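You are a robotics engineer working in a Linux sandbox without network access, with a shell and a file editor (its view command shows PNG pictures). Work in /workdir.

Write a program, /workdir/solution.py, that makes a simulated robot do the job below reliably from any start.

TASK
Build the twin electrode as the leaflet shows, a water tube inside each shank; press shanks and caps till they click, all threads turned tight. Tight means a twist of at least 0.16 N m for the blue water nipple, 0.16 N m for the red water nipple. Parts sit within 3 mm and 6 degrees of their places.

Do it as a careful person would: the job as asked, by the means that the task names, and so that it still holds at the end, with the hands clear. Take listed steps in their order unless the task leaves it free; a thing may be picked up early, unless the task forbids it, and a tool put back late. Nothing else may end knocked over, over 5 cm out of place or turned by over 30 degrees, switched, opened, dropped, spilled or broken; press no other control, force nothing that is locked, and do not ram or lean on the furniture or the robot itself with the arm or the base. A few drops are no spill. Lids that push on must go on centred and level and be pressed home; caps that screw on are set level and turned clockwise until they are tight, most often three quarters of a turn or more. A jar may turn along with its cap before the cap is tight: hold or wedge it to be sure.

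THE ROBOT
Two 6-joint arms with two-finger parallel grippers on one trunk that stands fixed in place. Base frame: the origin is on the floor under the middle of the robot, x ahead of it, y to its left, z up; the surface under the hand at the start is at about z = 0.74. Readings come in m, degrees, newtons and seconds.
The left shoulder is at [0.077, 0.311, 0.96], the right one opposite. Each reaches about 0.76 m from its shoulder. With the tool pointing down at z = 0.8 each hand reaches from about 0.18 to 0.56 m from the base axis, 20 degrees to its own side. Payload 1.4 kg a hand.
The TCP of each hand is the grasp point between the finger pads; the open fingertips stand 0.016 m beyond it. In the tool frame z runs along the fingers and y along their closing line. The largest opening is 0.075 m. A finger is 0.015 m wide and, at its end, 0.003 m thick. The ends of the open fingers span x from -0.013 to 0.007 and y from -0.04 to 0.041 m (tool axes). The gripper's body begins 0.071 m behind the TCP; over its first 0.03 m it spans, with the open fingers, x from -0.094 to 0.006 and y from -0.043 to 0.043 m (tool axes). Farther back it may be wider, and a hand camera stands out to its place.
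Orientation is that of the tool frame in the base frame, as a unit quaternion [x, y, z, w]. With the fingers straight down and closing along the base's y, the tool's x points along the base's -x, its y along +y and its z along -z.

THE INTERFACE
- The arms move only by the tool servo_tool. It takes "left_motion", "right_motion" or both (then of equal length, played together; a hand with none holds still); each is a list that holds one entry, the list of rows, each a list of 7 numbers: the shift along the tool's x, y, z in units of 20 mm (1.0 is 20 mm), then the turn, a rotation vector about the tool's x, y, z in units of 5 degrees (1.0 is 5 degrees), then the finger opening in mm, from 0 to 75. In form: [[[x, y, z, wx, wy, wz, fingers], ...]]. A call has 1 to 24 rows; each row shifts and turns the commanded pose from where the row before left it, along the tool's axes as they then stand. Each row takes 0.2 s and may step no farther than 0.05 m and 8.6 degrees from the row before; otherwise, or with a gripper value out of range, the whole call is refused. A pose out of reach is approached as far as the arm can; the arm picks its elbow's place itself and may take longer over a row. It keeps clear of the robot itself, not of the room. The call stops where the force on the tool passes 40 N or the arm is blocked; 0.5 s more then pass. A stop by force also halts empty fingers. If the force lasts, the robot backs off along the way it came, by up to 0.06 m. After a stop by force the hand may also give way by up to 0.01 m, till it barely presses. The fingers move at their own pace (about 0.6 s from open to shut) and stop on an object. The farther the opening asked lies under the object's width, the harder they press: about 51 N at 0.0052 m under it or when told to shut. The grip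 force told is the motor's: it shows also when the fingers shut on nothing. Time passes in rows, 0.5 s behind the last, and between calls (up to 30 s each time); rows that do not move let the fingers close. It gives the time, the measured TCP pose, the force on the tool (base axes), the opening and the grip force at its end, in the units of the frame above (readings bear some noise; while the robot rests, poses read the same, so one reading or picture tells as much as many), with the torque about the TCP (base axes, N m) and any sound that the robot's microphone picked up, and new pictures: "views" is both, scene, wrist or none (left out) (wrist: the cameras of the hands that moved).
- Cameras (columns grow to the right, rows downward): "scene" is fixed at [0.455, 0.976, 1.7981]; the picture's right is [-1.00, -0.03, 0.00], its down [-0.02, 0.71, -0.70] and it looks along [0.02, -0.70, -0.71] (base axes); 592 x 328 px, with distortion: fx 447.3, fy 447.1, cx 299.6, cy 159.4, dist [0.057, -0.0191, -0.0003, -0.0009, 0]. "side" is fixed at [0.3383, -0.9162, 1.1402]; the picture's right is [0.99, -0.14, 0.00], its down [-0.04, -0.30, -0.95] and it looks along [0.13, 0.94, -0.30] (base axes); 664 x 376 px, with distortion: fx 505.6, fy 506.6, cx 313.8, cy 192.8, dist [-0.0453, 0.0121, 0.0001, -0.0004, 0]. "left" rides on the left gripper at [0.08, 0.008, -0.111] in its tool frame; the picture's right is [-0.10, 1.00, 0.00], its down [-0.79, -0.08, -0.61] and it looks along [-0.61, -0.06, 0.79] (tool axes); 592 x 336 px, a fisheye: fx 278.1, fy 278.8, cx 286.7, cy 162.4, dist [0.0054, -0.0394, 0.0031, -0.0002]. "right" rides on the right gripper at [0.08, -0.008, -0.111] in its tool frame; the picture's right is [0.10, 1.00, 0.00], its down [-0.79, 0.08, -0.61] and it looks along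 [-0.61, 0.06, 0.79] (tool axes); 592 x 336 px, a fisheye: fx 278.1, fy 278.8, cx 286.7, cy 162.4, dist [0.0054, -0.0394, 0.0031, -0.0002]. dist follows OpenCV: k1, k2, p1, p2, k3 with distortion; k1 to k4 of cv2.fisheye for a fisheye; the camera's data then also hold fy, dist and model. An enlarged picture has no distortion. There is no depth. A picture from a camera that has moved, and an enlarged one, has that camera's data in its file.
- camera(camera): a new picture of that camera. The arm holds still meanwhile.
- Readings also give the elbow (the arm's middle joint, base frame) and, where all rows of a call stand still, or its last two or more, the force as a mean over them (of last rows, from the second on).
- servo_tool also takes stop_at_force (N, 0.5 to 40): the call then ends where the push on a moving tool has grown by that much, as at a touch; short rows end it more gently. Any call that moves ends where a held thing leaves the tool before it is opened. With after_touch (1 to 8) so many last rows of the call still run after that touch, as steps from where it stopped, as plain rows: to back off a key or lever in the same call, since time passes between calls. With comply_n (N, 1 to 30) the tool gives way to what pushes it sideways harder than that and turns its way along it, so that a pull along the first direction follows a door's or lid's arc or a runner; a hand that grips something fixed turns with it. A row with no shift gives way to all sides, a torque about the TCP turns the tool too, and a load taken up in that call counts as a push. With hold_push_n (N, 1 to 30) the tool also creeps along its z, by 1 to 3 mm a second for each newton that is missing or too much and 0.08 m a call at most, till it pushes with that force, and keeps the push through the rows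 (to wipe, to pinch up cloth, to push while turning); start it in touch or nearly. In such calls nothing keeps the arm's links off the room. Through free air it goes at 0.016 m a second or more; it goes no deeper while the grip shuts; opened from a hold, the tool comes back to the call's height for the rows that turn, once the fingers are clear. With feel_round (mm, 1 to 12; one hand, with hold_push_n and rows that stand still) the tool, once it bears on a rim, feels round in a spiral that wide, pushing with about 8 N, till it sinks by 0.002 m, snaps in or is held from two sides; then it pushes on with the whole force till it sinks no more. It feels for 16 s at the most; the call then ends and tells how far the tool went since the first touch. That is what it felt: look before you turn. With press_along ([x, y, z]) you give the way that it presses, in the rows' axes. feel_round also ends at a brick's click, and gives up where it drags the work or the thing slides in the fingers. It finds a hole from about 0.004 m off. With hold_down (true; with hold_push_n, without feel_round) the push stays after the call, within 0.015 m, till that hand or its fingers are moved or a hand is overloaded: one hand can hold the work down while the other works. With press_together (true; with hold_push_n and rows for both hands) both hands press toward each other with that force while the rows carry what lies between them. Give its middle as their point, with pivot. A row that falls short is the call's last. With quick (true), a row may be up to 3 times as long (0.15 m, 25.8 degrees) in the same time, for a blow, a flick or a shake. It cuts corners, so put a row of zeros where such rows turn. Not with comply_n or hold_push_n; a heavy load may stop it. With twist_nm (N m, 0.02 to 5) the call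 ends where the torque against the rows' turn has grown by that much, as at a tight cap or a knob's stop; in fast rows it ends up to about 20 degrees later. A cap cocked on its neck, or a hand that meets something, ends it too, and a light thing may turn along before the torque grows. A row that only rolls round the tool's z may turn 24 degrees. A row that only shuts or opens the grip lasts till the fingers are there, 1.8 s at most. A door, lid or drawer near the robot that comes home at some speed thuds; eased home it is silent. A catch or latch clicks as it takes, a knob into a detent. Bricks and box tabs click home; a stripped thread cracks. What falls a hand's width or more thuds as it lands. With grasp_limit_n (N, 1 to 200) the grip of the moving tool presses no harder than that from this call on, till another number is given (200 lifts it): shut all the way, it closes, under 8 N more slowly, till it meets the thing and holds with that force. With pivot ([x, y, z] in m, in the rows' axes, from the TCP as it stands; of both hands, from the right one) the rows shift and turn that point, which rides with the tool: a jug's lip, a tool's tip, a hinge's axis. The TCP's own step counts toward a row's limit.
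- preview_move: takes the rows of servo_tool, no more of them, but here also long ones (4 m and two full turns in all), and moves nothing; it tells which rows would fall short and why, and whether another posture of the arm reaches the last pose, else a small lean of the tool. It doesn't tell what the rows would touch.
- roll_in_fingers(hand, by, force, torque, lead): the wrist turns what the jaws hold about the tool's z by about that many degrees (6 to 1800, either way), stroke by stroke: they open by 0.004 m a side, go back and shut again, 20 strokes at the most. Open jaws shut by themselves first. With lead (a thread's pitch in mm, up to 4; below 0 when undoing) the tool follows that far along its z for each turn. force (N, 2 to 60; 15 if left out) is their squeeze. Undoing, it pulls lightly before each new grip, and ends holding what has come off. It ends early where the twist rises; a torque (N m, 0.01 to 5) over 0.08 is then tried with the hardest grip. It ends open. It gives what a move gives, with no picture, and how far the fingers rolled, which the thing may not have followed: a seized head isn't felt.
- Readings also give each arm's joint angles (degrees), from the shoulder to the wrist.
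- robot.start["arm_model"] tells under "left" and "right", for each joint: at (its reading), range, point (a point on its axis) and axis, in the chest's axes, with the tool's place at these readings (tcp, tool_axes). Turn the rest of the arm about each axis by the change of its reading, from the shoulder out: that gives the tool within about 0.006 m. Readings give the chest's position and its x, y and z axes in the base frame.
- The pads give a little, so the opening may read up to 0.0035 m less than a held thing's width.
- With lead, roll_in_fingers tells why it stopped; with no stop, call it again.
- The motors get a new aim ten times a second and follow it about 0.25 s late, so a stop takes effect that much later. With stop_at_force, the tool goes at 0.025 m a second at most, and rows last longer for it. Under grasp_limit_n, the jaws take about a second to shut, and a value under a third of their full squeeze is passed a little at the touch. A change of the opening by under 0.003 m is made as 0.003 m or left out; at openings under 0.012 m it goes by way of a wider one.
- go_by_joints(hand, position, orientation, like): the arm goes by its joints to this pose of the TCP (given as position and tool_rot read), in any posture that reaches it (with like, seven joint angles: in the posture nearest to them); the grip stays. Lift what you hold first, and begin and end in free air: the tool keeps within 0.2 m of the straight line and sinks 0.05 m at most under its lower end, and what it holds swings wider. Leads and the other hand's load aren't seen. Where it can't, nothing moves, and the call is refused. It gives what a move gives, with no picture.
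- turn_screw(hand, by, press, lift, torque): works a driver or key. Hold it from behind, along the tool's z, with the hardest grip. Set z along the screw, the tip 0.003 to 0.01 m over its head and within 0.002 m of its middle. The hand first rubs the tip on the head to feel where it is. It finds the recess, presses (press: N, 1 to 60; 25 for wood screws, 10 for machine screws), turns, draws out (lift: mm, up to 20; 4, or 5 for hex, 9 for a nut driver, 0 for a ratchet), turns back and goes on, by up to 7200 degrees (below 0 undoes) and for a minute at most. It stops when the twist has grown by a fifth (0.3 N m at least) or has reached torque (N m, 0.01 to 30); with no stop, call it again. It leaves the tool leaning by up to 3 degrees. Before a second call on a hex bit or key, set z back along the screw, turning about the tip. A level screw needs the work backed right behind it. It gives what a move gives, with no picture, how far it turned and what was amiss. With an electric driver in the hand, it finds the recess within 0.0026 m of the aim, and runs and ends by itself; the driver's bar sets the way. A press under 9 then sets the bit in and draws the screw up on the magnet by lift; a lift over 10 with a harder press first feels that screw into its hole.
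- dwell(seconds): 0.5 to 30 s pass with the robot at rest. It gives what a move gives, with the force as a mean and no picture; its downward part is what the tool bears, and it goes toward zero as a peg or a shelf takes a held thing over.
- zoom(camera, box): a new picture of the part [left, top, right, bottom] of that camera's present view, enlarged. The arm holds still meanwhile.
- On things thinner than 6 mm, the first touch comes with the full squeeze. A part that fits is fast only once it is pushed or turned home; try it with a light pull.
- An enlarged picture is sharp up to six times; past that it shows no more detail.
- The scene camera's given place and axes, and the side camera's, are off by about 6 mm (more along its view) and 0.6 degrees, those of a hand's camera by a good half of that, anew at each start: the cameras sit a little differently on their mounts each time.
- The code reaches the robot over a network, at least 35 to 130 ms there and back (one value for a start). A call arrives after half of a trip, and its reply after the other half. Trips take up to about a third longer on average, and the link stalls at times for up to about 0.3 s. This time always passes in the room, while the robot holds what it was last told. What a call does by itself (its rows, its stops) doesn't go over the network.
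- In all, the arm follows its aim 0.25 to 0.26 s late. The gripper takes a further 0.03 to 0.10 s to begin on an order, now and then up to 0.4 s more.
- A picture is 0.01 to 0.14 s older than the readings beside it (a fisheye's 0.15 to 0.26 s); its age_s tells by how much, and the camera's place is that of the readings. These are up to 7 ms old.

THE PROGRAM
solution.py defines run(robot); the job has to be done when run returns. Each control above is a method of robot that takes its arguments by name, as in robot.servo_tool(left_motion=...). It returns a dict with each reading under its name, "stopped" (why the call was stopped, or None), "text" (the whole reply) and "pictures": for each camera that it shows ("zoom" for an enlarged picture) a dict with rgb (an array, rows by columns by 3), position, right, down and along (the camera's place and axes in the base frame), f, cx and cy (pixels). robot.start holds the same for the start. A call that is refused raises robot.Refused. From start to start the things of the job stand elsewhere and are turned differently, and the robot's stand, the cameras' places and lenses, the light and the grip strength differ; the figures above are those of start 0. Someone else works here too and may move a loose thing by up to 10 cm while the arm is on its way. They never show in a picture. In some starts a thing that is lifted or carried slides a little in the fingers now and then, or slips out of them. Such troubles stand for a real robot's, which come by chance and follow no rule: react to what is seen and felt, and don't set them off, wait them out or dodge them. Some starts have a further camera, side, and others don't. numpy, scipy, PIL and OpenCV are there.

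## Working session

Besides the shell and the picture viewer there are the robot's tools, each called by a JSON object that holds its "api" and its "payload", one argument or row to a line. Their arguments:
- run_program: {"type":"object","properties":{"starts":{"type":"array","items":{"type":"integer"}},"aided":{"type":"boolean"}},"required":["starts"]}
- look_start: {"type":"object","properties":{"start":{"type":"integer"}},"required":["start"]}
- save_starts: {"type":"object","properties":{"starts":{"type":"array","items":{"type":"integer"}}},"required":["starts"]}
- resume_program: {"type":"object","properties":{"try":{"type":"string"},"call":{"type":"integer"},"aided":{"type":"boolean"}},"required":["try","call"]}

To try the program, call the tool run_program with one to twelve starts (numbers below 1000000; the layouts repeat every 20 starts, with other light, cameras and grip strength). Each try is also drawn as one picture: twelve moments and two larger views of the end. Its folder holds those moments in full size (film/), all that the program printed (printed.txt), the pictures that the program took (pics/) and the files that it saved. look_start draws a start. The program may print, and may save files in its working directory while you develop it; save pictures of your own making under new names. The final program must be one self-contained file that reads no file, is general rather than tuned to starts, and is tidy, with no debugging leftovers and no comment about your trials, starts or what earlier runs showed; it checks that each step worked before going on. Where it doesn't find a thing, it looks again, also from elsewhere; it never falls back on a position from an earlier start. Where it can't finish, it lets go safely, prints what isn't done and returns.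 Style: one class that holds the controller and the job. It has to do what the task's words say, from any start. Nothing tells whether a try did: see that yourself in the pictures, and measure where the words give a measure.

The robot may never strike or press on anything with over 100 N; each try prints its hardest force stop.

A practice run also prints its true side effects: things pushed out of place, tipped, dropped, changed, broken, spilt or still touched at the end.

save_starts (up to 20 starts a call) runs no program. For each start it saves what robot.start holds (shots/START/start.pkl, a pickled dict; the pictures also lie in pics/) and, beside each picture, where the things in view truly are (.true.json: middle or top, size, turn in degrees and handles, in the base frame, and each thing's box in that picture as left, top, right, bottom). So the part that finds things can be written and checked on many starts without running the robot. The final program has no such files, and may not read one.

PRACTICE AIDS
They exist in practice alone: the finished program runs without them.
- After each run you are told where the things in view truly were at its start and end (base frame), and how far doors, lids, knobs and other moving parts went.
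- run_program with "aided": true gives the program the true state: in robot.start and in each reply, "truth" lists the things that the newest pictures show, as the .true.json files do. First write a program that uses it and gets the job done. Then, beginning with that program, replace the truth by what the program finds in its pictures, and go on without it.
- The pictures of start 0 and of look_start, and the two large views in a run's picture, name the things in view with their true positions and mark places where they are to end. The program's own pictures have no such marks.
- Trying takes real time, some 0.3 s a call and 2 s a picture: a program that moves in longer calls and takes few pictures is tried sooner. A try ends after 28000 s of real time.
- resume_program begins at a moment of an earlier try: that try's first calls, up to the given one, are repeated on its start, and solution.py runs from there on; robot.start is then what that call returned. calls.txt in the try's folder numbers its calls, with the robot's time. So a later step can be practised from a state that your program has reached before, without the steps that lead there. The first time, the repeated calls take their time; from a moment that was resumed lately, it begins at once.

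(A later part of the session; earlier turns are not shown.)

```bash
cd /workdir; cat src/20_see.py src/25_calibrate.py
```

```text
    # ------------------------------------------------------------------ pictures

    @staticmethod
    def given_pose(picture):
        left, _, right = np.linalg.svd(np.array([picture['right'], picture['down'], picture['along']], float).T)
        given = pose(np.multiply(picture['position'], 1000) - TABLE)
        given[:3, :3] = left @ right
        return given

    def camera_pose(self, name, tool=None):
        """Where a camera truly is; for a hand's camera, with the tool at this pose or as it stands."""
        camera = self.cameras[name]
        if tool is None:
            tool = self.arms[name].pose if name in HANDS else pose()
        return tool @ camera.mount @ pose(camera.error[:3], camera.error[3:])

    def through_lens(self, name, points):
        """The pixels of a camera's plain picture for points in its frame."""
        lens = self.cameras[name].lens
        matrix = np.array([[lens['f'], 0, lens['cx']], [0, lens.get('fy', lens['f']), lens['cy']], [0, 0, 1.0]])
        project = cv2.fisheye.projectPoints if lens.get('model') == 'fisheye' else cv2.projectPoints
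        terms = np.array(lens.get('dist', np.zeros(4)), float)
        return project(np.array(points, float).reshape(-1, 1, 3), np.zeros(3), np.zeros(3), matrix, terms)[0][:, 0]

    def look(self, name, target, radius):
        """An enlarged picture of the ball with this radius round a target."""
        point = apply(inverse(self.camera_pose(name)), target)
        point[2] = max(point[2], 0.3 * np.linalg.norm(point))
        lens = self.cameras[name].lens
        size = np.array(lens['rgb'].shape[1::-1])
        half = max(lens['f'] * radius / np.linalg.norm(point), 50 if name in HANDS else size[1] / 12)
        half = min(half, size[1] / 2) * (np.ones(2) if name in HANDS else size / size[1])
        middle = np.clip(self.through_lens(name, point)[0], half, size - half)
        reply = self.robot.zoom(camera=name, box=[int(edge) for edge in (*(middle - half), *(middle + half))])
        return self.view_of(name, self.listen(reply)['pictures']['zoom'])

    def view_of(self, name, picture):
        """A picture with its camera's best known pose and with the hands as they stand in it."""
        angles = None
        if name in HANDS:
            angles = self.angles_for(self.arms[name], self.given_pose(picture) @ inverse(self.cameras[name].mount))
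        tools = {hand: pose(arm.bias) @ self.tool_at(arm, angles + arm.offsets) if hand == name else arm.pose
                 for hand, arm in self.arms.items()}
        lab = cv2.cvtColor(picture['rgb'].astype(np.float32) / 255, cv2.COLOR_RGB2Lab) * np.float32([0.8, 1, 1])
        return Record(camera=name, rgb=picture['rgb'], lab=cv2.GaussianBlur(lab, (0, 0), 0.8), f=picture['f'],
                      centre=np.array([picture['cx'], picture['cy']]), angles=angles,
                      pose=self.camera_pose(name, tools.get(name)),
                      hands=[Record(shape=self.hand_shape(self.arms[hand].width), pose=tools[hand]) for hand in HANDS],
                      balls=np.vstack([self.arm_balls(arm, arm.angles)[:6] for arm in self.arms.values()]))

    @staticmethod
    def pixels(view, points):
        """Where points of the world lie in a view."""
        seen = apply(inverse(view.pose), points)
        return seen[..., :2] / np.maximum(seen[..., 2:], 1.0) * view.f + view.centre

    @staticmethod
    def on_level(view, pixels, height):
        """The points at a height that some pixels of a view show."""
        flat = (np.asarray(pixels, float) - view.centre) / view.f
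        rays = np.concatenate([flat, np.ones_like(flat[..., :1])], axis=-1) @ view.pose[:3, :3].T
        return view.pose[:3, 3] + rays * (height - view.pose[2, 3]) / np.minimum(rays[..., 2:], -1e-3)

    @staticmethod
    def behind(eye, points, thing, margin):
        """Which points a thing, grown by a margin, hides from an eye."""
        back, shape = inverse(thing.pose), thing.shape
        eye, points = apply(back, eye), apply(back, points)
        near = np.linalg.norm(np.cross(unit(points - eye), shape.centre - eye), axis=1) < shape.radius + margin + 1
        hidden = np.zeros(len(points), bool)
        if near.any():
            height = points[near] @ shape.planes[:, :3].T + shape.planes[:, 3] - margin
            rise = (eye - points[near]) @ shape.planes[:, :3].T
            crossing = -height / np.where(np.abs(rise) < 1e-9, 1e-9, rise)
            enters = np.maximum.reduceat(np.where(rise < 0, crossing, 0), shape.starts, axis=1)
            leaves = np.minimum.reduceat(np.where(rise < 0, 1, crossing), shape.starts, axis=1)
            hidden[near] = ((np.maximum(enters, 0) < leaves) & (leaves < 1)).any(axis=1)
        return hidden

    def in_sight(self, eye, points, hands, balls, things):
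        """Which points an eye sees past the hands, the arms and some things."""
        rays = points - eye
        along = np.clip((balls[:, :3] - eye) @ rays.T / (rays ** 2).sum(1), 0, 1)
        seen = (np.linalg.norm(eye + along[..., None] * rays - balls[:, None, :3], axis=2) > balls[:, 3:]).all(axis=0)
        for hand in hands:
            seen &= ~self.behind(eye, points, hand, 0.8)
        for thing in things:
            seen &= ~self.behind(eye, points, thing, -0.3)
        return seen

    def edges(self, view, thing):
        """The points of a thing's edges that a view shows, with their pixels and the normals there."""
        shape, eye = thing.shape, view.pose[:3, 3]
        facing = (shape.normals * (apply(inverse(thing.pose), eye) - shape.points)[:, None]).sum(2) > 0
        index = np.flatnonzero(shape.sharp & ((facing[:, 0] != facing[:, 1]) | shape.crease & facing.any(axis=1)))
        points = apply(thing.pose, shape.points[index])
        pixels = self.pixels(view, points)
        keep = ((pixels > 3) & (pixels < np.array(view.lab.shape[1::-1]) - 4)).all(axis=1)
        if keep.any():
            hands, others = ([item for item in items if item is not thing] for items in (view.hands, self.things()))
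            keep[keep] = self.in_sight(eye, points[keep], hands, view.balls, [thing] + others)
        index, points, pixels = index[keep], points[keep], pixels[keep]
        along = unit(self.pixels(view, points + 0.1 * shape.tangents[index] @ thing.pose[:3, :3].T) - pixels)
        return shape.points[index], pixels, along[:, ::-1] * (-1, 1)

    @staticmethod
    def search(view, pixels, normals, reach, turns, scales=(1,)):
        """Shifts and turns an outline to where the picture has most edges of the same directions."""
        step = 4 if reach > 30 else 2
        small = cv2.resize(view.lab, None, fx=1 / step, fy=1 / step, interpolation=cv2.INTER_AREA)
        dx, dy = (cv2.Sobel(small, cv2.CV_32F, *order) / 8 for order in ((1, 0), (0, 1)))
        xx, yy, xy = (dx * dx).sum(2), (dy * dy).sum(2), (dx * dy).sum(2)
        strength, direction = 1 - 3 / (np.sqrt(xx + yy) + 3), 0.5 * np.arctan2(2 * xy, xx - yy)
        span = int(reach / step)
        maps = [np.pad(cv2.GaussianBlur(strength * np.cos(direction - k * np.pi / 12) ** 8, (0, 0), 1.0), 2 * span + 1,
                       constant_values=0.1) for k in range(12)]
        middle, best, found = pixels.mean(0), -1, pixels
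        for turn, scale in itertools.product(turns, scales):
            moved = (pixels - middle) @ pose(turn=(0, 0, turn))[:2, :2].T * scale + middle
            bins = np.round((np.arctan2(normals[:, 1], normals[:, 0]) + turn * RAD) * 12 / np.pi).astype(int) % 12
            cells = np.clip(np.round((moved + 0.5) / step - 0.5), -span, np.add(small.shape[1::-1], span - 1))
            score = sum(maps[k][y:y + 2 * span + 1, x:x + 2 * span + 1]
                        for k, (x, y) in zip(bins, cells.astype(int) + span + 1))
            if score.max() > best:
                best = score.max()
                found = moved + step * (np.array(np.unravel_index(score.argmax(), score.shape))[::-1] - span)
        return found

    @staticmethod
    def match(view, pixels, normals, reach):
        """For each pixel the best edge within reach along its normal, and how clear that edge is (0 to 1)."""
        step = 0.5 if reach < 8 else 1.0
        offsets = np.arange(-reach - 1, reach + 1.01, step)
        line = pixels[:, None] + offsets[:, None] * normals[:, None]
        profile = sum(cv2.remap(view.lab, (line + side * normals[:, None, ::-1] * (1, -1)).astype(np.float32), None,
                                cv2.INTER_LINEAR, borderMode=cv2.BORDER_REPLICATE) for side in (-1.5, 0, 1.5)) / 3
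        slope = np.linalg.norm(profile[:, 2:] - profile[:, :-2], axis=2) / (2 * step)
        before, peak, after, offsets = slope[:, :-2], slope[:, 1:-1], slope[:, 2:], offsets[2:-2]
        merit = ((peak >= before) & (peak > after)) * peak / (peak + 3) * np.exp(-0.5 * (offsets / reach) ** 2)
        at = np.arange(len(pixels)), merit.argmax(1)
        curve = np.minimum(before[at] - 2 * peak[at] + after[at], -1e-6)
        shift = offsets[at[1]] + step * np.clip(0.5 * (before[at] - after[at]) / curve, -1, 1)
        return pixels + shift[:, None] * normals, (merit[at] > 0) * np.clip((peak[at] - 0.6) / 2.5, 0, 1)

    def adjust(self, loose, links):
        """Moves views and things, each held back by its spread, so that points come to lie on their pixel lines."""
        column = {id(item): slice(6 * k, 6 * k + 6) for k, item in enumerate(loose)}
        spread = np.concatenate([item.spread for item in loose])
        for _ in range(4):
            matrix, pull = np.diag(spread ** -2.0), np.concatenate([item.moved for item in loose]) / spread ** 2
            for view, thing, points, normals, targets, weights, scale in links:
                relative = inverse(view.pose) @ thing.pose
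                seen = apply(relative, points)
                flat = seen[:, :2] / seen[:, 2:]
                miss = ((flat * view.f + view.centre - targets) * normals).sum(1)
                slope = view.f / seen[:, 2:] * np.c_[normals, -(normals * flat).sum(1)]
                rows = np.zeros((len(points), len(spread)))
                if id(view) in column:
                    rows[:, column[id(view)]] = -np.c_[slope, np.cross(seen, slope) * RAD]
                if id(thing) in column:
                    local = slope @ relative[:3, :3]
                    rows[:, column[id(thing)]] = np.c_[local, np.cross(points - thing.shape.centre, local) * RAD]
                trust = weights / (scale * (1 + (miss / scale) ** 2)) ** 2
                matrix += rows.T @ (rows * trust[:, None])
                pull += rows.T @ (trust * miss)
            change = np.linalg.solve(matrix, pull)
            for item in loose:
                item.moved = item.moved - change[column[id(item)]]
                pivot = item.shape.centre if hasattr(item, 'shape') else np.zeros(3)
                item.pose = item.guess @ about(pivot, item.moved[:3], item.moved[3:])

    @staticmethod
    def loosen(item, shift, turn):
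        """Lets a view or a thing move from its present pose, by about so much along and about its own axes."""
        item.guess, item.moved = item.pose, np.zeros(6)
        item.spread = np.r_[np.ones(3) * shift, np.ones(3) * turn]
        return item

    def snap(self, loose, views, thing, reach, turns, scales=(1,)):
        """Brings a thing's outline roughly onto its picture in each view; reach is in mm."""
        links = []
        for view in views:
            points, pixels, normals = self.edges(view, thing)
            if len(points) >= 8:
                every = slice(None, None, 1 + len(points) // 200)
                points, pixels, normals = points[every], pixels[every], normals[every]
                span = reach * view.f / np.linalg.norm(apply(thing.pose, points.mean(0)) - view.pose[:3, 3])
                found = self.search(view, pixels, normals, min(span, 140), turns, scales)
                links += [(view, thing, points, np.tile(axis, (len(points), 1)), found, 8, 40) for axis in np.eye(2)]
        self.adjust(loose, links)

    def refine(self, loose, views, things, reaches=(10, 6, 4, 3, 2)):
        """Fits the things' edges to the pictures. Returns, by view and thing, the share of edge points that fit."""
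        shares = np.zeros((len(views), len(things)))
        for reach in reaches:
            links = []
            for at in np.ndindex(shares.shape):
                view, thing = views[at[0]], things[at[1]]
                points, pixels, normals = self.edges(view, thing)
                if len(points):
                    slop = 0.3 * view.f / np.linalg.norm(apply(thing.pose, points.mean(0)) - view.pose[:3, 3])
                    targets, weights = self.match(view, pixels, normals, reach + slop)
                    links.append((view, thing, points, normals, targets, weights, (reach + slop) / 2 + 0.3))
                    fits = np.abs(((targets - pixels) * normals).sum(1)) < 0.8 + slop
                    shares[at] = weights[fits].sum() / max(len(points), 12)
            self.adjust(loose, links)
        return shares

    def best_fit(self, loose, views, things, reach):
        """Fits things from where they are and after rough searches for the first. Returns the best fit's shares."""
        start, options = [(item.moved, item.pose) for item in loose], []
        for wide in (0, 1, 2.5):
            for item, state in zip(loose, start):
                item.moved, item.pose = state
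            if wide:
                self.snap(loose[:1], views, things[0], reach * wide, np.arange(-2, 3) * 4 * wide)
            shares = self.refine(loose, views, things, (14, 10, 6, 4, 3, 2))[:, 0]
            merit = shares.mean() - 0.015 * np.linalg.norm(loose[0].moved[:3])
            options.append((merit, shares, [(item.moved, item.pose) for item in loose]))
            if merit > 0.85 - 0.2 * wide:
                break
        _, shares, states = max(options, key=lambda option: option[0])
        for item, state in zip(loose, states):
            item.moved, item.pose = state
        return shares
    # ------------------------------------------------------------------ the holder as a yardstick

    def viewpoint(self, arm, target, heading, dip, distance, off_axis=22):
        """The tool pose whose camera sees a target from a distance, looking along heading and dip (0 is down)."""
        tool = leaning((0, 0, 0), heading, dip - off_axis)
        eye = target - leaning((0, 0, 0), heading, dip)[:3, 2] * distance
        return pose(eye - self.camera_pose(arm.name, tool)[:3, 3]) @ tool

    def outward(self, arm, place):
        """The heading from an arm's shoulder to a place."""
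        return bearing(np.subtract(place, SHOULDERS[arm.name]))

    def find_holder(self):
        """Finds the holder with a fixed camera or else, looking round, with a hand's camera."""
        if any(self.spot_holder(name) for name in self.cameras if name not in HANDS):
            return
        for heading, arm in itertools.product((-25, 15, -55, 45), self.arms.values()):
            side = 1 if arm.name == 'left' else -1
            self.travel(arm, pose(SHOULDERS[arm.name], (0, 0, side * heading)) @ leaning((290, 0, 70), 0, 25))
            self.grip(arm, 75)
            if self.spot_holder(arm.name):
                return
        raise RuntimeError('the holder is not found')

    def spot_holder(self, name):
        """Looks for the orange block in the whole view of a camera. Returns whether it is there."""
        view = self.look(name, apply(self.camera_pose(name), (0, 0, 100)), 1000)
        grid = np.stack(np.meshgrid(np.arange(100, 900, 4), np.arange(-700, 800, 4), 46), axis=-1)[:, :, 0]
        plan = cv2.remap(view.lab, self.pixels(view, grid).astype(np.float32), None, cv2.INTER_LINEAR)
        orange = ((plan[..., 1] > 12) & (plan[..., 2] > 10)).astype(np.float32)
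        x, y = np.mgrid[-160:161:4, -160:161:4][::-1]
        best, found = 0, None
        for yaw in range(-90, 90, 4):
            across = np.abs(x * math.cos(yaw * RAD) + y * math.sin(yaw * RAD))
            along = np.abs(y * math.cos(yaw * RAD) - x * math.sin(yaw * RAD))
            inner, outer = (across < 30) & (along < 115), (across < 55) & (along < 140)
            score = cv2.filter2D(orange, -1, np.float32(inner / inner.sum() - (outer & ~inner) / (outer & ~inner).sum()))
            if score.max() > best:
                best, found = score.max(), pose(grid.reshape(-1, 3)[score.argmax()] * (1, 1, 0), (0, 0, yaw))
        if best < 0.4:
            return False
        self.holder.pose = found @ pose(turn=(0, 0, 180 * (found[:2, 0] @ found[:2, 3] < 0)))
        view = self.look(name, apply(found, (0, 0, 30)), 150)
        loose = [self.loosen(self.holder, (15, 15, 0.01), (0.01, 0.01, 5)), self.loosen(view, 3, 0.1 + 2 * (name in HANDS))]
        self.snap(loose, [view], self.holder, 30, (-6, -3, 0, 3, 6))
        if self.refine(loose, [view], [self.holder], (12, 8, 5, 3, 2))[0, 0] < 0.4:
            self.holder.pose = None
        return self.holder.pose is not None

    def find_leaflet(self, view):
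        """Finds the leaflet, which leans behind the holder, by its border against the green table."""
        green = cv2.GaussianBlur(np.float32(self.bare(self.colours(view.rgb))), (0, 0), 0.7)
        lower = [(0, y, 0, 1, 0) for y in range(-200, 201, 20)]
        sides = [(0.58 * z, 212 * side, z, 0, -side) for z in range(10, 160, 10) for side in (-1, 1)]
        border = np.array(lower + sides)
        inward = border[:, 3:] @ np.array([(5, 0, 8.6), (0, 10, 0)])
        shifts = np.array(list(itertools.product(range(70, 320, 6), range(-250, 251, 8), [0])))[:, None]
        best, found = 0.3, None
        for yaw in range(-21, 22, 3):
            outside, inside = (cv2.remap(green, np.float32(self.pixels(view, apply(self.holder.pose, points + shifts))), None,
                                         cv2.INTER_LINEAR) for points in
                               apply(pose(turn=(0, 0, yaw)), [border[:, :3] - inward, border[:, :3] + inward]))
            score = (outside - inside).mean(axis=1)
            if score.max() > best:
                best, found = score.max(), self.holder.pose @ pose(shifts[score.argmax(), 0], (0, 0, yaw))
        self.leaflet.pose = found
        if found is not None:
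            self.refine([self.loosen(self.leaflet, (8, 8, 0.01), (0.01, 0.01, 3))], [view], [self.leaflet], (5, 3, 2))

    def sight_holder(self, name, reach):
        """Takes a picture of the holder and learns from it where the camera truly is. Returns whether that worked."""
        view = self.look(name, apply(self.holder.pose, (0, 0, 30)), 150)
        guess, best, found = view.pose, 0, None
        for scale in (1, 0.95, 1.05):
            view.pose = guess
            loose = [self.loosen(view, 10, 3)]
            self.snap(loose, [view], self.holder, reach, (-6, -3, 0, 3, 6), (scale,))
            self.snap(loose, [view], self.holder, 10, (-1, 0, 1), (0.98, 1, 1.02))
            share = self.refine(loose, [view], [self.holder], (16, 12, 8, 5, 3, 2))[0, 0]
            if share > best:
                best, found = share, view.pose
            if best > 0.75:
                break
        if best < 0.5:
            return False
        self.sightings.append(Record(camera=name, angles=view.angles, relative=inverse(self.holder.pose) @ found))
        if name in HANDS:
            view.pose = guess
            self.sight_fingers(view)
        self.calibrate()
        return True

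    def sight_fingers(self, view):
        """Learns from the outline of the open fingers where the TCP lies before the hand's camera."""
        hand, guess = view.hands[HANDS.index(view.camera)], view.pose
        for scale in (1, 0.97, 1.03, 0.94, 1.06):
            view.pose = guess
            loose = [self.loosen(view, 4, 0.3)]
            self.snap(loose, [view], hand, 9, (0,), (scale - 0.01, scale + 0.01))
            if len(self.edges(view, hand)[0]) > 90 and self.refine(loose, [view], [hand])[0, 0] > 0.7:
                self.cameras[view.camera].tcps.append(apply(inverse(view.pose), hand.pose[:3, 3]))
                return

    def calibrate(self):
        """Finds the holder's pose, the joints' offsets and the cameras' errors that explain all sightings."""
        arms, cameras = list(self.arms.values()), [self.cameras[name] for name in HANDS]
        spread = np.r_[[100, 100, 30], [1.0, 1.0, 1.5, 2.5, 2.5, 2.5] * 2, [3, 3, 3, 0.35, 0.35, 0.35] * 2]
        centre = self.holder.pose

        def misses(values):
            self.holder.pose = centre @ pose((*values[:2], 0), (0, 0, values[2]))
            result = [values / spread]
            for arm, camera, offsets, error in zip(arms, cameras, *values[3:].reshape(2, 2, 6)):
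                arm.offsets, camera.error = offsets.copy(), error.copy()
                if camera.tcps:
                    tcp = inverse(self.camera_pose(arm.name, pose()))[:3, 3]
                    result.append((tcp - np.median(camera.tcps, axis=0)) / 0.4)
                for sighting in [sighting for sighting in self.sightings if sighting.camera == arm.name]:
                    eye = self.camera_pose(arm.name, self.tool_at(arm, sighting.angles + arm.offsets))
                    miss = inverse(self.holder.pose) @ eye @ inverse(sighting.relative)
                    near = np.r_[miss[:3, 3] / 1.0, turn_of(miss) / 0.3]
                    result.append(near / (1 + (near @ near) / 16) ** 0.25)
            return np.concatenate(result)

        values = np.r_[0, 0, 0, np.ravel([arm.offsets for arm in arms]), np.ravel([camera.error for camera in cameras])]
        misses(least_squares(misses, values, x_scale=spread, ftol=1e-4, max_nfev=15).x)
        for sighting in self.sightings:
            if sighting.camera not in HANDS:
                self.cameras[sighting.camera].mount = self.holder.pose @ sighting.relative
        for arm in arms:
            arm.angles = self.angles_for(arm, arm.reading) + arm.offsets
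            arm.pose = self.tool_at(arm, arm.angles)

    def calibrate_arm(self, arm):
        """Looks at the holder from several sides, to learn how the arm's readings differ from the truth."""
        good = 0
        for turn, dip in ((0, 50), (35, 40), (25, 72), (-25, 70), (-35, 40), (0, 25), (15, 55), (-15, 55), (0, 62)):
            target = apply(self.holder.pose, (0, 0, 30))
            for less, distance in itertools.product((1, 0.6, 0.3), (300, 340, 390, 450, 520, 600)):
                tool = self.viewpoint(arm, target, self.outward(arm, target) + turn * less, dip, distance)
                if (tool[2, 3] > 150 and self.slack(arm, tool) > 2 and self.camera_pose(arm.name, tool)[2, 3] > 165
                        and self.clearance(self.obstacles(arm), tool, 75, arm=arm) > 35):
                    self.travel(arm, tool)
                    self.grip(arm, 75)
                    good += self.sight_holder(arm.name, 25 if good > 1 else 70)
                    break
            if good >= 6 and self.cameras[arm.name].tcps:
                break
        if good < 3:
            raise RuntimeError(f'the {arm.name} camera does not make out the holder')
        self.rest(arm)
```

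```bash
cd /workdir; cat src/30_find.py src/35_locate.py
```

```text
    # ------------------------------------------------------------------ finding the loose things

    @staticmethod
    def colours(rgb):
        """For each colour of the job, how well each pixel fits it. The green table sets the white balance."""
        logs = np.log(cv2.GaussianBlur(rgb.astype(np.float32), (0, 0), 0.7) + 8)
        green = (logs[..., 1] > logs[..., 0] + 0.15) & (logs[..., 1] > logs[..., 2] + 0.03)
        logs -= np.median(logs[green], axis=0) if green.mean() > 0.03 else np.float32([4.65, 4.99, 4.79])
        tones = np.dstack([logs[..., 0] - logs[..., 1], logs[..., 2] - logs[..., 1], logs[..., 1]])
        return {name: sum(np.exp(-0.5 * (((tones - np.float32(mean)) / np.float32(spread)) ** 2).sum(2))
                          / np.float32(16 * np.prod(spread) * len(shades)) for mean, spread in shades)
                for name, shades in SHADES.items()}

    @staticmethod
    def bare(fits):
        """The pixels that show the bare table."""
        return fits['table'] > 0.5 * sum(fit for name, fit in fits.items() if name != 'table') + 0.01

    def paint(self, view, shape, place, canvas, corner=(0, 0)):
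        """Fills what a shape covers in a view, each piece with its number from 1 on."""
        pieces = [apply(place, corners) for _, corners in shape.pieces]
        depths = [apply(inverse(view.pose), corners)[:, 2] for corners in pieces]
        for index in np.argsort([-depth.mean() for depth in depths]):
            points = pieces[index]
            if depths[index].min() < 15:
                points = apply(place, shape.points[shape.piece == index])
                points = points[apply(inverse(view.pose), points)[:, 2] > 15]
            if len(points):
                outline = cv2.convexHull(np.int32((self.pixels(view, points) - corner) * 4))
                cv2.fillConvexPoly(canvas, outline, int(index) + 1, shift=2)
        return canvas

    def evidence(self, view):
        """A reduced copy of a view, with maps of how much each pixel speaks for each colour of a loose thing."""
        height, width = view.rgb.shape[:2]
        middle = self.on_level(view, (width / 2, height / 2), 0)
        grain = min(np.linalg.norm(middle - view.pose[:3, 3]), 1500) / view.f
        scale = min(1.0, grain / 0.7)
        rgb = cv2.resize(view.rgb, None, fx=scale, fy=scale, interpolation=cv2.INTER_AREA)
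        small = Record(pose=view.pose, f=view.f * scale, centre=(view.centre + 0.5) * scale - 0.5, grain=grain / scale)
        fits = self.colours(rgb)
        veiled, fixed = np.zeros((2, *rgb.shape[:2]), np.uint8)
        for hand in view.hands:
            self.paint(small, hand.shape, hand.pose, veiled)
        for ball in view.balls:
            depth = apply(inverse(view.pose), ball[:3])[2]
            if depth > 2 * ball[3]:
                cv2.circle(veiled, np.int32(self.pixels(small, ball[:3])), int(ball[3] * small.f / depth), 1, -1)
        for thing in self.things():
            if getattr(thing, 'state', None) != 'loose':
                self.paint(small, thing.shape, thing.pose, fixed)
        small.veiled, small.fixed = (cv2.dilate(mask, np.ones((5, 5))) > 0 for mask in (veiled, fixed))
        small.table, small.maps = self.bare(fits), {}
        for name, fit in fits.items():
            rival = fits['table'] + 0.15 * np.max([other for key, other in fits.items() if key != name], axis=0)
            weight = np.clip(np.log((fit + 0.02) / (rival + 0.02)), -1.5, 2.0)
            small.maps[name] = np.float32(np.where(small.veiled, 0, np.where(small.fixed, -0.1, weight)))
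        return small

    @staticmethod
    def resting_pose(part, place, heading, tilt):
        """A part's pose on the table with its middle over a place, its axis swung by tilt toward heading."""
        turn = pose(turn=(0, 0, heading)) @ pose(turn=(0, tilt, 0))
        lowest = min(apply(turn, corners)[:, 2].min() for _, corners in part.shape.pieces)
        return pose((*(place - apply(turn, part.shape.centre))[:2], -lowest)) @ turn

    def try_pose(self, small, part, place, slide):
        """Slides a part's picture by up to slide pixels to where the colours speak for it most."""
        outline = self.pixels(small, apply(place, part.shape.skin))
        corner = np.floor(outline.min(0)).astype(int) - 1
        size = np.ceil(outline.max(0)).astype(int) + 2 - corner
        if size.max() > 600:
            return Record(part=part, pose=place, score=0.0)
        labels = self.paint(small, part.shape, place, np.zeros(size[::-1], np.uint8), corner)
        names = [colour for colour, _ in part.shape.pieces]
        shift = np.float32([[1, 0, slide[0] - corner[0]], [0, 1, slide[1] - corner[1]]])
        score = sum(cv2.matchTemplate(cv2.warpAffine(small.maps[name], shift, size + 2 * slide, flags=cv2.INTER_NEAREST),
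                                      np.float32([0] + [n == name for n in names])[labels], cv2.TM_CCORR)
                    for name in sorted(set(names)))
        step = np.array(np.unravel_index(score.argmax(), score.shape))[::-1] - slide
        middle = apply(place, part.shape.centre)
        moved = self.on_level(small, self.pixels(small, middle) + step, middle[2]) - middle
        return Record(part=part, pose=pose(moved) @ place, score=float(score.max()))

    def candidates(self, small, part, known):
        """The best pose of a part at each patch of its colour; known keeps what was worked out before."""
        patches = cv2.morphologyEx(np.uint8(small.maps[part.colour] > 0.7), cv2.MORPH_OPEN, np.ones((3, 3)))
        patches = cv2.morphologyEx(patches, cv2.MORPH_CLOSE, np.ones((3, 3)))
        for left, top, width, height, area in cv2.connectedComponentsWithStats(patches)[2][1:]:
            key = part.model, part.tilts, left, top, width, height, area
            if key not in known:
                known[key] = Record(score=0.0)
                place = self.on_level(small, (left + width / 2, top + height / 2), part.width / 2)
                pixel = np.linalg.norm(place - small.pose[:3, 3]) / small.f
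                around = np.s_[max(0, top - 10):top + height + 10, max(0, left - 10):left + width + 10]
                if (0.08 < area * pixel ** 2 / part.area < 8 and small.table[around].mean() > 0.08
                        and min(np.linalg.norm(place - shoulder) for shoulder in SHOULDERS.values()) < 850):
                    slide = np.int32(np.maximum((width, height), part.shape.radius / pixel) * 0.55)
                    step = min(15, round(400 / part.shape.radius))
                    for tilt in part.tilts:
                        for heading in range(0, 360 if tilt % 180 else 180 if part.kind == 'block' else 1, step):
                            option = self.try_pose(small, part, self.resting_pose(part, place, heading, tilt), slide)
                            option.score *= 1 if tilt == part.tilts[0] else 0.88
                            known[key] = max(known[key], option, key=lambda option: option.score)
                    for _ in range(3 * (part.shape.radius > 30 and known[key].score > 0)):
                        centre = apply(known[key].pose, part.shape.centre)
                        known[key] = max((self.try_pose(small, part, about(centre, turn=(0, 0, turn)) @ known[key].pose,
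                                                        slide // 3) for turn in (-4, 0, 4)), key=lambda option: option.score)
            yield known[key]

    def detect(self, small):
        """The loose things in a view: always the one that explains most of what is still unexplained."""
        models = {(part.model, part.tilts): part for part in self.blocks + self.parts
                  if part.state == 'loose' and part.tilts}
        found, known = [], {}
        for _ in range(20):
            options = [option for part in models.values() for option in self.candidates(small, part, known)]
            best = max(options, key=lambda option: option.score, default=None)
            if best is None or best.score * small.grain ** 2 < 60:
                break
            covered = self.judge(small, best)
            best.score = 0.0
            if best.plausible:
                found.append(best)
                small.fixed |= covered
                for weights in small.maps.values():
                    weights[covered] = -0.1
        return [item for item in found if item.quality > 0.3]

    def judge(self, small, option):
        """Rates a pose by how well it is filled, set off from the table and in full view; returns what it covers."""
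        margin = 30
        size = np.add(small.table.shape, 2 * margin)
        labels = self.paint(small, option.part.shape, option.pose, np.zeros(size, np.uint8), (-margin, -margin))
        distance = cv2.distanceTransform(np.uint8(labels == 0), cv2.DIST_L2, 3) * small.grain
        open_view, table, fixed = (np.pad(mask, margin) for mask in (~small.veiled, small.table, small.fixed))
        body, rim = labels > 0, (distance > 2.5) & (distance < 7)
        shown = (body & open_view & ~fixed).sum()
        filled = option.score / max(shown, 1)
        apart = (rim & table).sum() / max((rim & open_view & ~fixed).sum(), 1)
        option.whole = open_view[distance < 3].mean() > (0.8 if option.part.kind == 'block' else 0.97)
        option.plausible = filled > 0.6 and apart > 0.55
        option.quality = min(filled, 1.5) * (shown / body.sum()) ** 2
        return (distance < 2.5)[margin:-margin, margin:-margin]

    # ------------------------------------------------------------------ keeping track of the loose things

    def shown(self, view, points):
        """Which points lie in a view, with nothing before them."""
        pixels = self.pixels(view, points)
        inside = ((pixels > 0) & (pixels < np.array(view.rgb.shape[1::-1]))).all(axis=1)
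        large = [thing for thing in self.things() if thing.shape.radius > 60]
        return inside & self.in_sight(view.pose[:3, 3], points, view.hands, view.balls, large)

    @staticmethod
    def merit(view, points):
        """How much a view counts at some points: the nearer and steeper, the more."""
        ways = view.pose[:3, 3] - points
        return 500 * ways[..., 2] / (ways ** 2).sum(-1)

    def note_find(self, part, place, weight):
        self.finds.append(Record(part=part, pose=place, centre=apply(place, part.shape.centre), weight=weight))

    def learn(self, view):
        """Adds what a view shows to the finds. In a near view older finds fade, or go if the table is bare there."""
        small = self.evidence(view)
        for find in self.finds if view.camera in HANDS else ():
            spot = np.minimum(find.centre, (np.inf, np.inf, 12)) + turned((0, 3), (0, 7), (0, find.part.width / 2), sides=8)
            if self.shown(view, spot + (0, 0, 10)).all():
                bare = cv2.remap(np.float32(small.table), np.float32([self.pixels(small, spot)]), None, cv2.INTER_NEAREST)
                find.weight *= 0.6 * (bare.mean() < 0.8)
        self.finds = [find for find in self.finds if find.weight]
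        for thing in self.blocks + self.parts:
            thing.pose = None if thing.state == 'loose' else thing.pose
        for find in self.detect(small):
            part, options = find.part, []
            for shift in (0, -15, 15, -30, 30) if part.kind == 'block' else (0,):
                part.pose = find.pose @ pose((0, shift, 0))
                options.append((self.fit_resting(part, [view], 5)[0], part.pose))
            share, part.pose = max(options, key=lambda option: option[0])
            weight = find.quality * share * self.merit(view, part.pose[:3, 3]) * (1 if find.whole else 0.1)
            self.note_find(part, part.pose, weight)
            if part.kind == 'block':
                self.learn_tube(view, part, weight)
            part.pose = None
        seen = np.all([self.shown(view, self.ground + step) for step in ring(14, 0, sides=4)], axis=0)
        self.unseen = self.unseen * np.exp(-2 * seen * self.merit(view, self.ground))
        self.assign()

    def learn_tube(self, view, block, weight):
        """Tells by its height which water tube stands in the middle of a block. Where that is hidden, either may."""
        foot, tubes = block.pose @ pose((0, 0, 4)), [part for part in self.parts if not part.tilts]
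        options = [(0.0, tube, foot) for tube in tubes]
        if self.shown(view, apply(foot, [(0, 0, 25), (0, 0, 65), (0, 0, 92)])).all():
            for index, tube in enumerate(tubes):
                tube.pose = foot
                options[index] = (self.fit_resting(tube, [view], 2)[0] - 0.55) * (tube.length - 17), tube, tube.pose
                tube.pose = None
        best = max([-math.inf] + [score for score, _, _ in options])
        for score, tube, place in options if best > -8 else ():
            self.note_find(tube, place, weight * (0.05 if score == 0 else 0.15 if score < best else 1 if best > 0 else 0.3))

    def assign(self):
        """Gives each loose thing the place at which the finds speak most for it."""
        def together(a, b):
            reach = max(16, a.part.shape.radius * (a.part.model == b.part.model))
            return np.linalg.norm(a.centre - b.centre) < reach and (a.part.kind == 'block') == (b.part.kind == 'block')

        finds, loose = self.finds, [thing for thing in self.blocks + self.parts if thing.state == 'loose']
        for find in finds:
            find.support = sum(other.weight for other in finds if other.part.model == find.part.model and together(find, other))
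        chosen = {thing.model: [] for thing in self.blocks + self.parts}
        while finds:
            best = max(finds, key=lambda find: find.support + find.weight)
            model = best.part.model
            wanted = len(chosen[model]) < sum(thing.model == model for thing in loose)
            chosen[model] += [best] * wanted
            finds = [find for find in finds if not (together(find, best) and (wanted or find.part.model == model))]
        for twins in chosen.values():
            twins.sort(key=lambda find: find.centre @ self.holder.pose[:3, 1])
        for thing in loose:
            find = chosen[thing.model].pop() if chosen[thing.model] else Record(pose=None, support=0.0)
            thing.pose, thing.support = find.pose, find.support

    def forget(self, part):
        """Drops the finds of a part at its place."""
        centre = apply(part.pose, part.shape.centre)
        self.finds = [find for find in self.finds if np.linalg.norm(find.centre - centre) > (
            part.shape.radius + 10 if find.part.model == part.model else 16 * (find.part.kind != 'block'))]

    def watch_by_hand(self, points, radius, earlier=(), hidden=None, dips=(12, 25, 38, 50, 62)):
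        """Posts the hand whose camera sees some points best, from elsewhere than in earlier views. Returns its arm."""
        target, options = points.mean(axis=0), []
        for arm, turn, dip, distance in itertools.product(self.arms.values(), range(-80, 81, 20), dips,
                                                          radius + np.array([130, 180, 240, 310, 400])):
            tool = self.viewpoint(arm, target, self.outward(arm, target) + turn, dip, distance, 20)
            eye = self.camera_pose(arm.name, tool)[:3, 3]
            alike = sum(max(0, unit(eye - target) @ unit(view.pose[:3, 3] - target)) ** 8 for view in earlier)
            way = np.linalg.norm(tool[:3, 3] - arm.pose[:3, 3])
            cost = self.strain(arm, tool) + distance / 120 + (dip / 40) ** 2 + 5 * alike + way / 600
            if tool[2, 3] > 115 and cost < math.inf and not arm.load:
                options.append((cost, arm, tool, eye))
        rooms = {name: self.obstacles(arm) for name, arm in self.arms.items()}
        things, best = [thing for thing in self.things() if thing is not hidden], Record(cost=math.inf)
        for cost, arm, tool, eye in sorted(options, key=lambda option: option[0]):
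            if cost < best.cost:
                cost += 10 * (1 - self.in_sight(eye, points, [], np.zeros((0, 4)), things).mean())
            if cost < best.cost and self.clearance(rooms[arm.name], tool, 75) > 28:
                best = Record(cost=cost, arm=arm, tool=tool)
        if best.cost == math.inf:
            return None
        self.travel(best.arm, best.tool)
        self.grip(best.arm, 75)
        return best.arm

    def near_view(self, points, radius, earlier=(), hidden=None):
        """A picture of some points from a hand's camera or, if none gets near them, from the scene camera."""
        arm = self.watch_by_hand(points, radius, earlier, hidden)
        return self.look(arm.name if arm else 'scene', points.mean(axis=0), radius)

    def mark_unseen(self, near=None):
        """Counts all of the table within reach as not yet looked at, most of all near a place."""
        ground = apply(self.holder.pose, list(itertools.product(range(-390, 301, 30), range(-600, 601, 30), [8])))
        reach = np.min([np.linalg.norm(ground - shoulder, axis=1) for shoulder in SHOULDERS.values()], axis=0)
        fixed = [thing for thing in (self.holder, self.leaflet) if thing.pose is not None]
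        ground = ground[(reach < 790) & ((ground[:, 0] > 175) | (np.abs(ground[:, 1]) > 440))]
        self.ground = ground[self.in_sight(np.array([400, 0, 1e5]), ground, [], np.zeros((0, 4)), fixed)]
        distance = np.linalg.norm(self.ground - (self.holder.pose[:3, 3] if near is None else near), axis=1)
        self.unseen = 1 / (1 + (distance / (350 if near is None else 110)) ** 2)

    def view_near(self, thing, earlier):
        """A picture of a loose thing from near by."""
        skin = apply(thing.pose, thing.shape.skin)
        return self.near_view(skin[skin[:, 2] > (3 if thing.tilts else 22)][::4], 105, earlier, thing)

    def seek(self, things, looks):
        """Looks in turn at the least seen part of the table and at a doubtful find, until some things are surely found."""
        near, views = np.linalg.norm(self.ground[:, None] - self.ground, axis=2) < 95, []
        for count in range(looks):
            doubtful = [thing for thing in things if thing.pose is None or thing.support < 0.45]
            placed = [thing for thing in doubtful if thing.pose is not None]
            patch = near[(near @ self.unseen ** 2).argmax()]
            if not doubtful:
                return
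            if placed and count % 3 < 2:
                views.append(self.view_near(placed[count // 3 * 2 % len(placed) - count % 3], views))
            else:
                views.append(self.near_view(self.ground[patch & (self.unseen > self.unseen[patch].max() / 3)], 140, views))
                self.unseen[patch] *= 0.5
            self.learn(views[-1])
            if count % 3 == 2 and len(placed) < len(doubtful):
                self.learn(self.look('scene', self.ground[patch].mean(axis=0), 150))

    def fit_resting(self, part, views, reach):
        """Fits a part that rests on the table to some views. Returns the share of its edges that fit in each."""
        up = np.abs(part.pose[2, :3])
        loose = [self.loosen(part, 4 - 3.5 * up, (0.5 + 200 / part.length * up) * (1, 1, 0) + (0, 0, part.spin))]
        self.snap(loose, views[:1], part, reach, (-8, -4, 0, 4, 8))
        loose += [self.loosen(Record(**vars(view)), 2, 0.3) for view in views[1:]]
        self.snap(loose[1:], loose[1:], part, reach, (0,)) if views[1:] else None
        return self.refine(loose, views[:1] + loose[1:], [part])[:, 0]

    def identify(self, part, views):
        """Tries all ways in which a part may rest at its place. Returns how well the best fits, and its lead."""
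        centre, heading, options = apply(part.pose, part.shape.centre), bearing(part.pose[:3, 2]), []
        turns = (0, 180) if part.length > 60 else range(0, 360, 24)
        places = [self.resting_pose(part, centre, heading + turn, tilt) for tilt in part.tilts
                  for turn in (turns if tilt % 180 else [0])]
        for part.pose in places or [part.pose]:
            options.append((self.fit_resting(part, views, 6).mean(), part.pose))
        share, part.pose = max(options, key=lambda option: option[0])
        cosines = [place[:3, 2] @ part.pose[:3, 2] for _, place in options]
        both_ways = part.kind in ('tube', 'sleeve')
        return share, share - max([0] + [other for (other, _), cosine in zip(options, cosines)
                                         if (abs(cosine) if both_ways else cosine) < 0.85])

    def locate(self, part):
        """Finds a loose part and makes sure from near by how it lies."""
        views, centre = [], None
        for _ in range(9):
            if part.pose is None:
                self.mark_unseen(centre)
                self.seek([part], 24)
            if part.pose is None:
                part.tilts, part.fallen = part.tilts + part.fallen, ()
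                raise RuntimeError(f'the {part.name} is not found')
            centre = apply(part.pose, part.shape.centre)
            views = [self.view_near(part, views), *views]
            self.learn(views[0])
            if part.pose is None or np.linalg.norm(apply(part.pose, part.shape.centre) - centre) > 45:
                views = []
                continue
            share, lead = self.identify(part, views)
            if share > 0.45 and lead > (0.12, 0.06, 0)[len(views) - 1]:
                return
            if len(views) == 3:
                self.forget(part)
                self.assign()
                views = []
        raise RuntimeError(f'the {part.name} is not made out')
```

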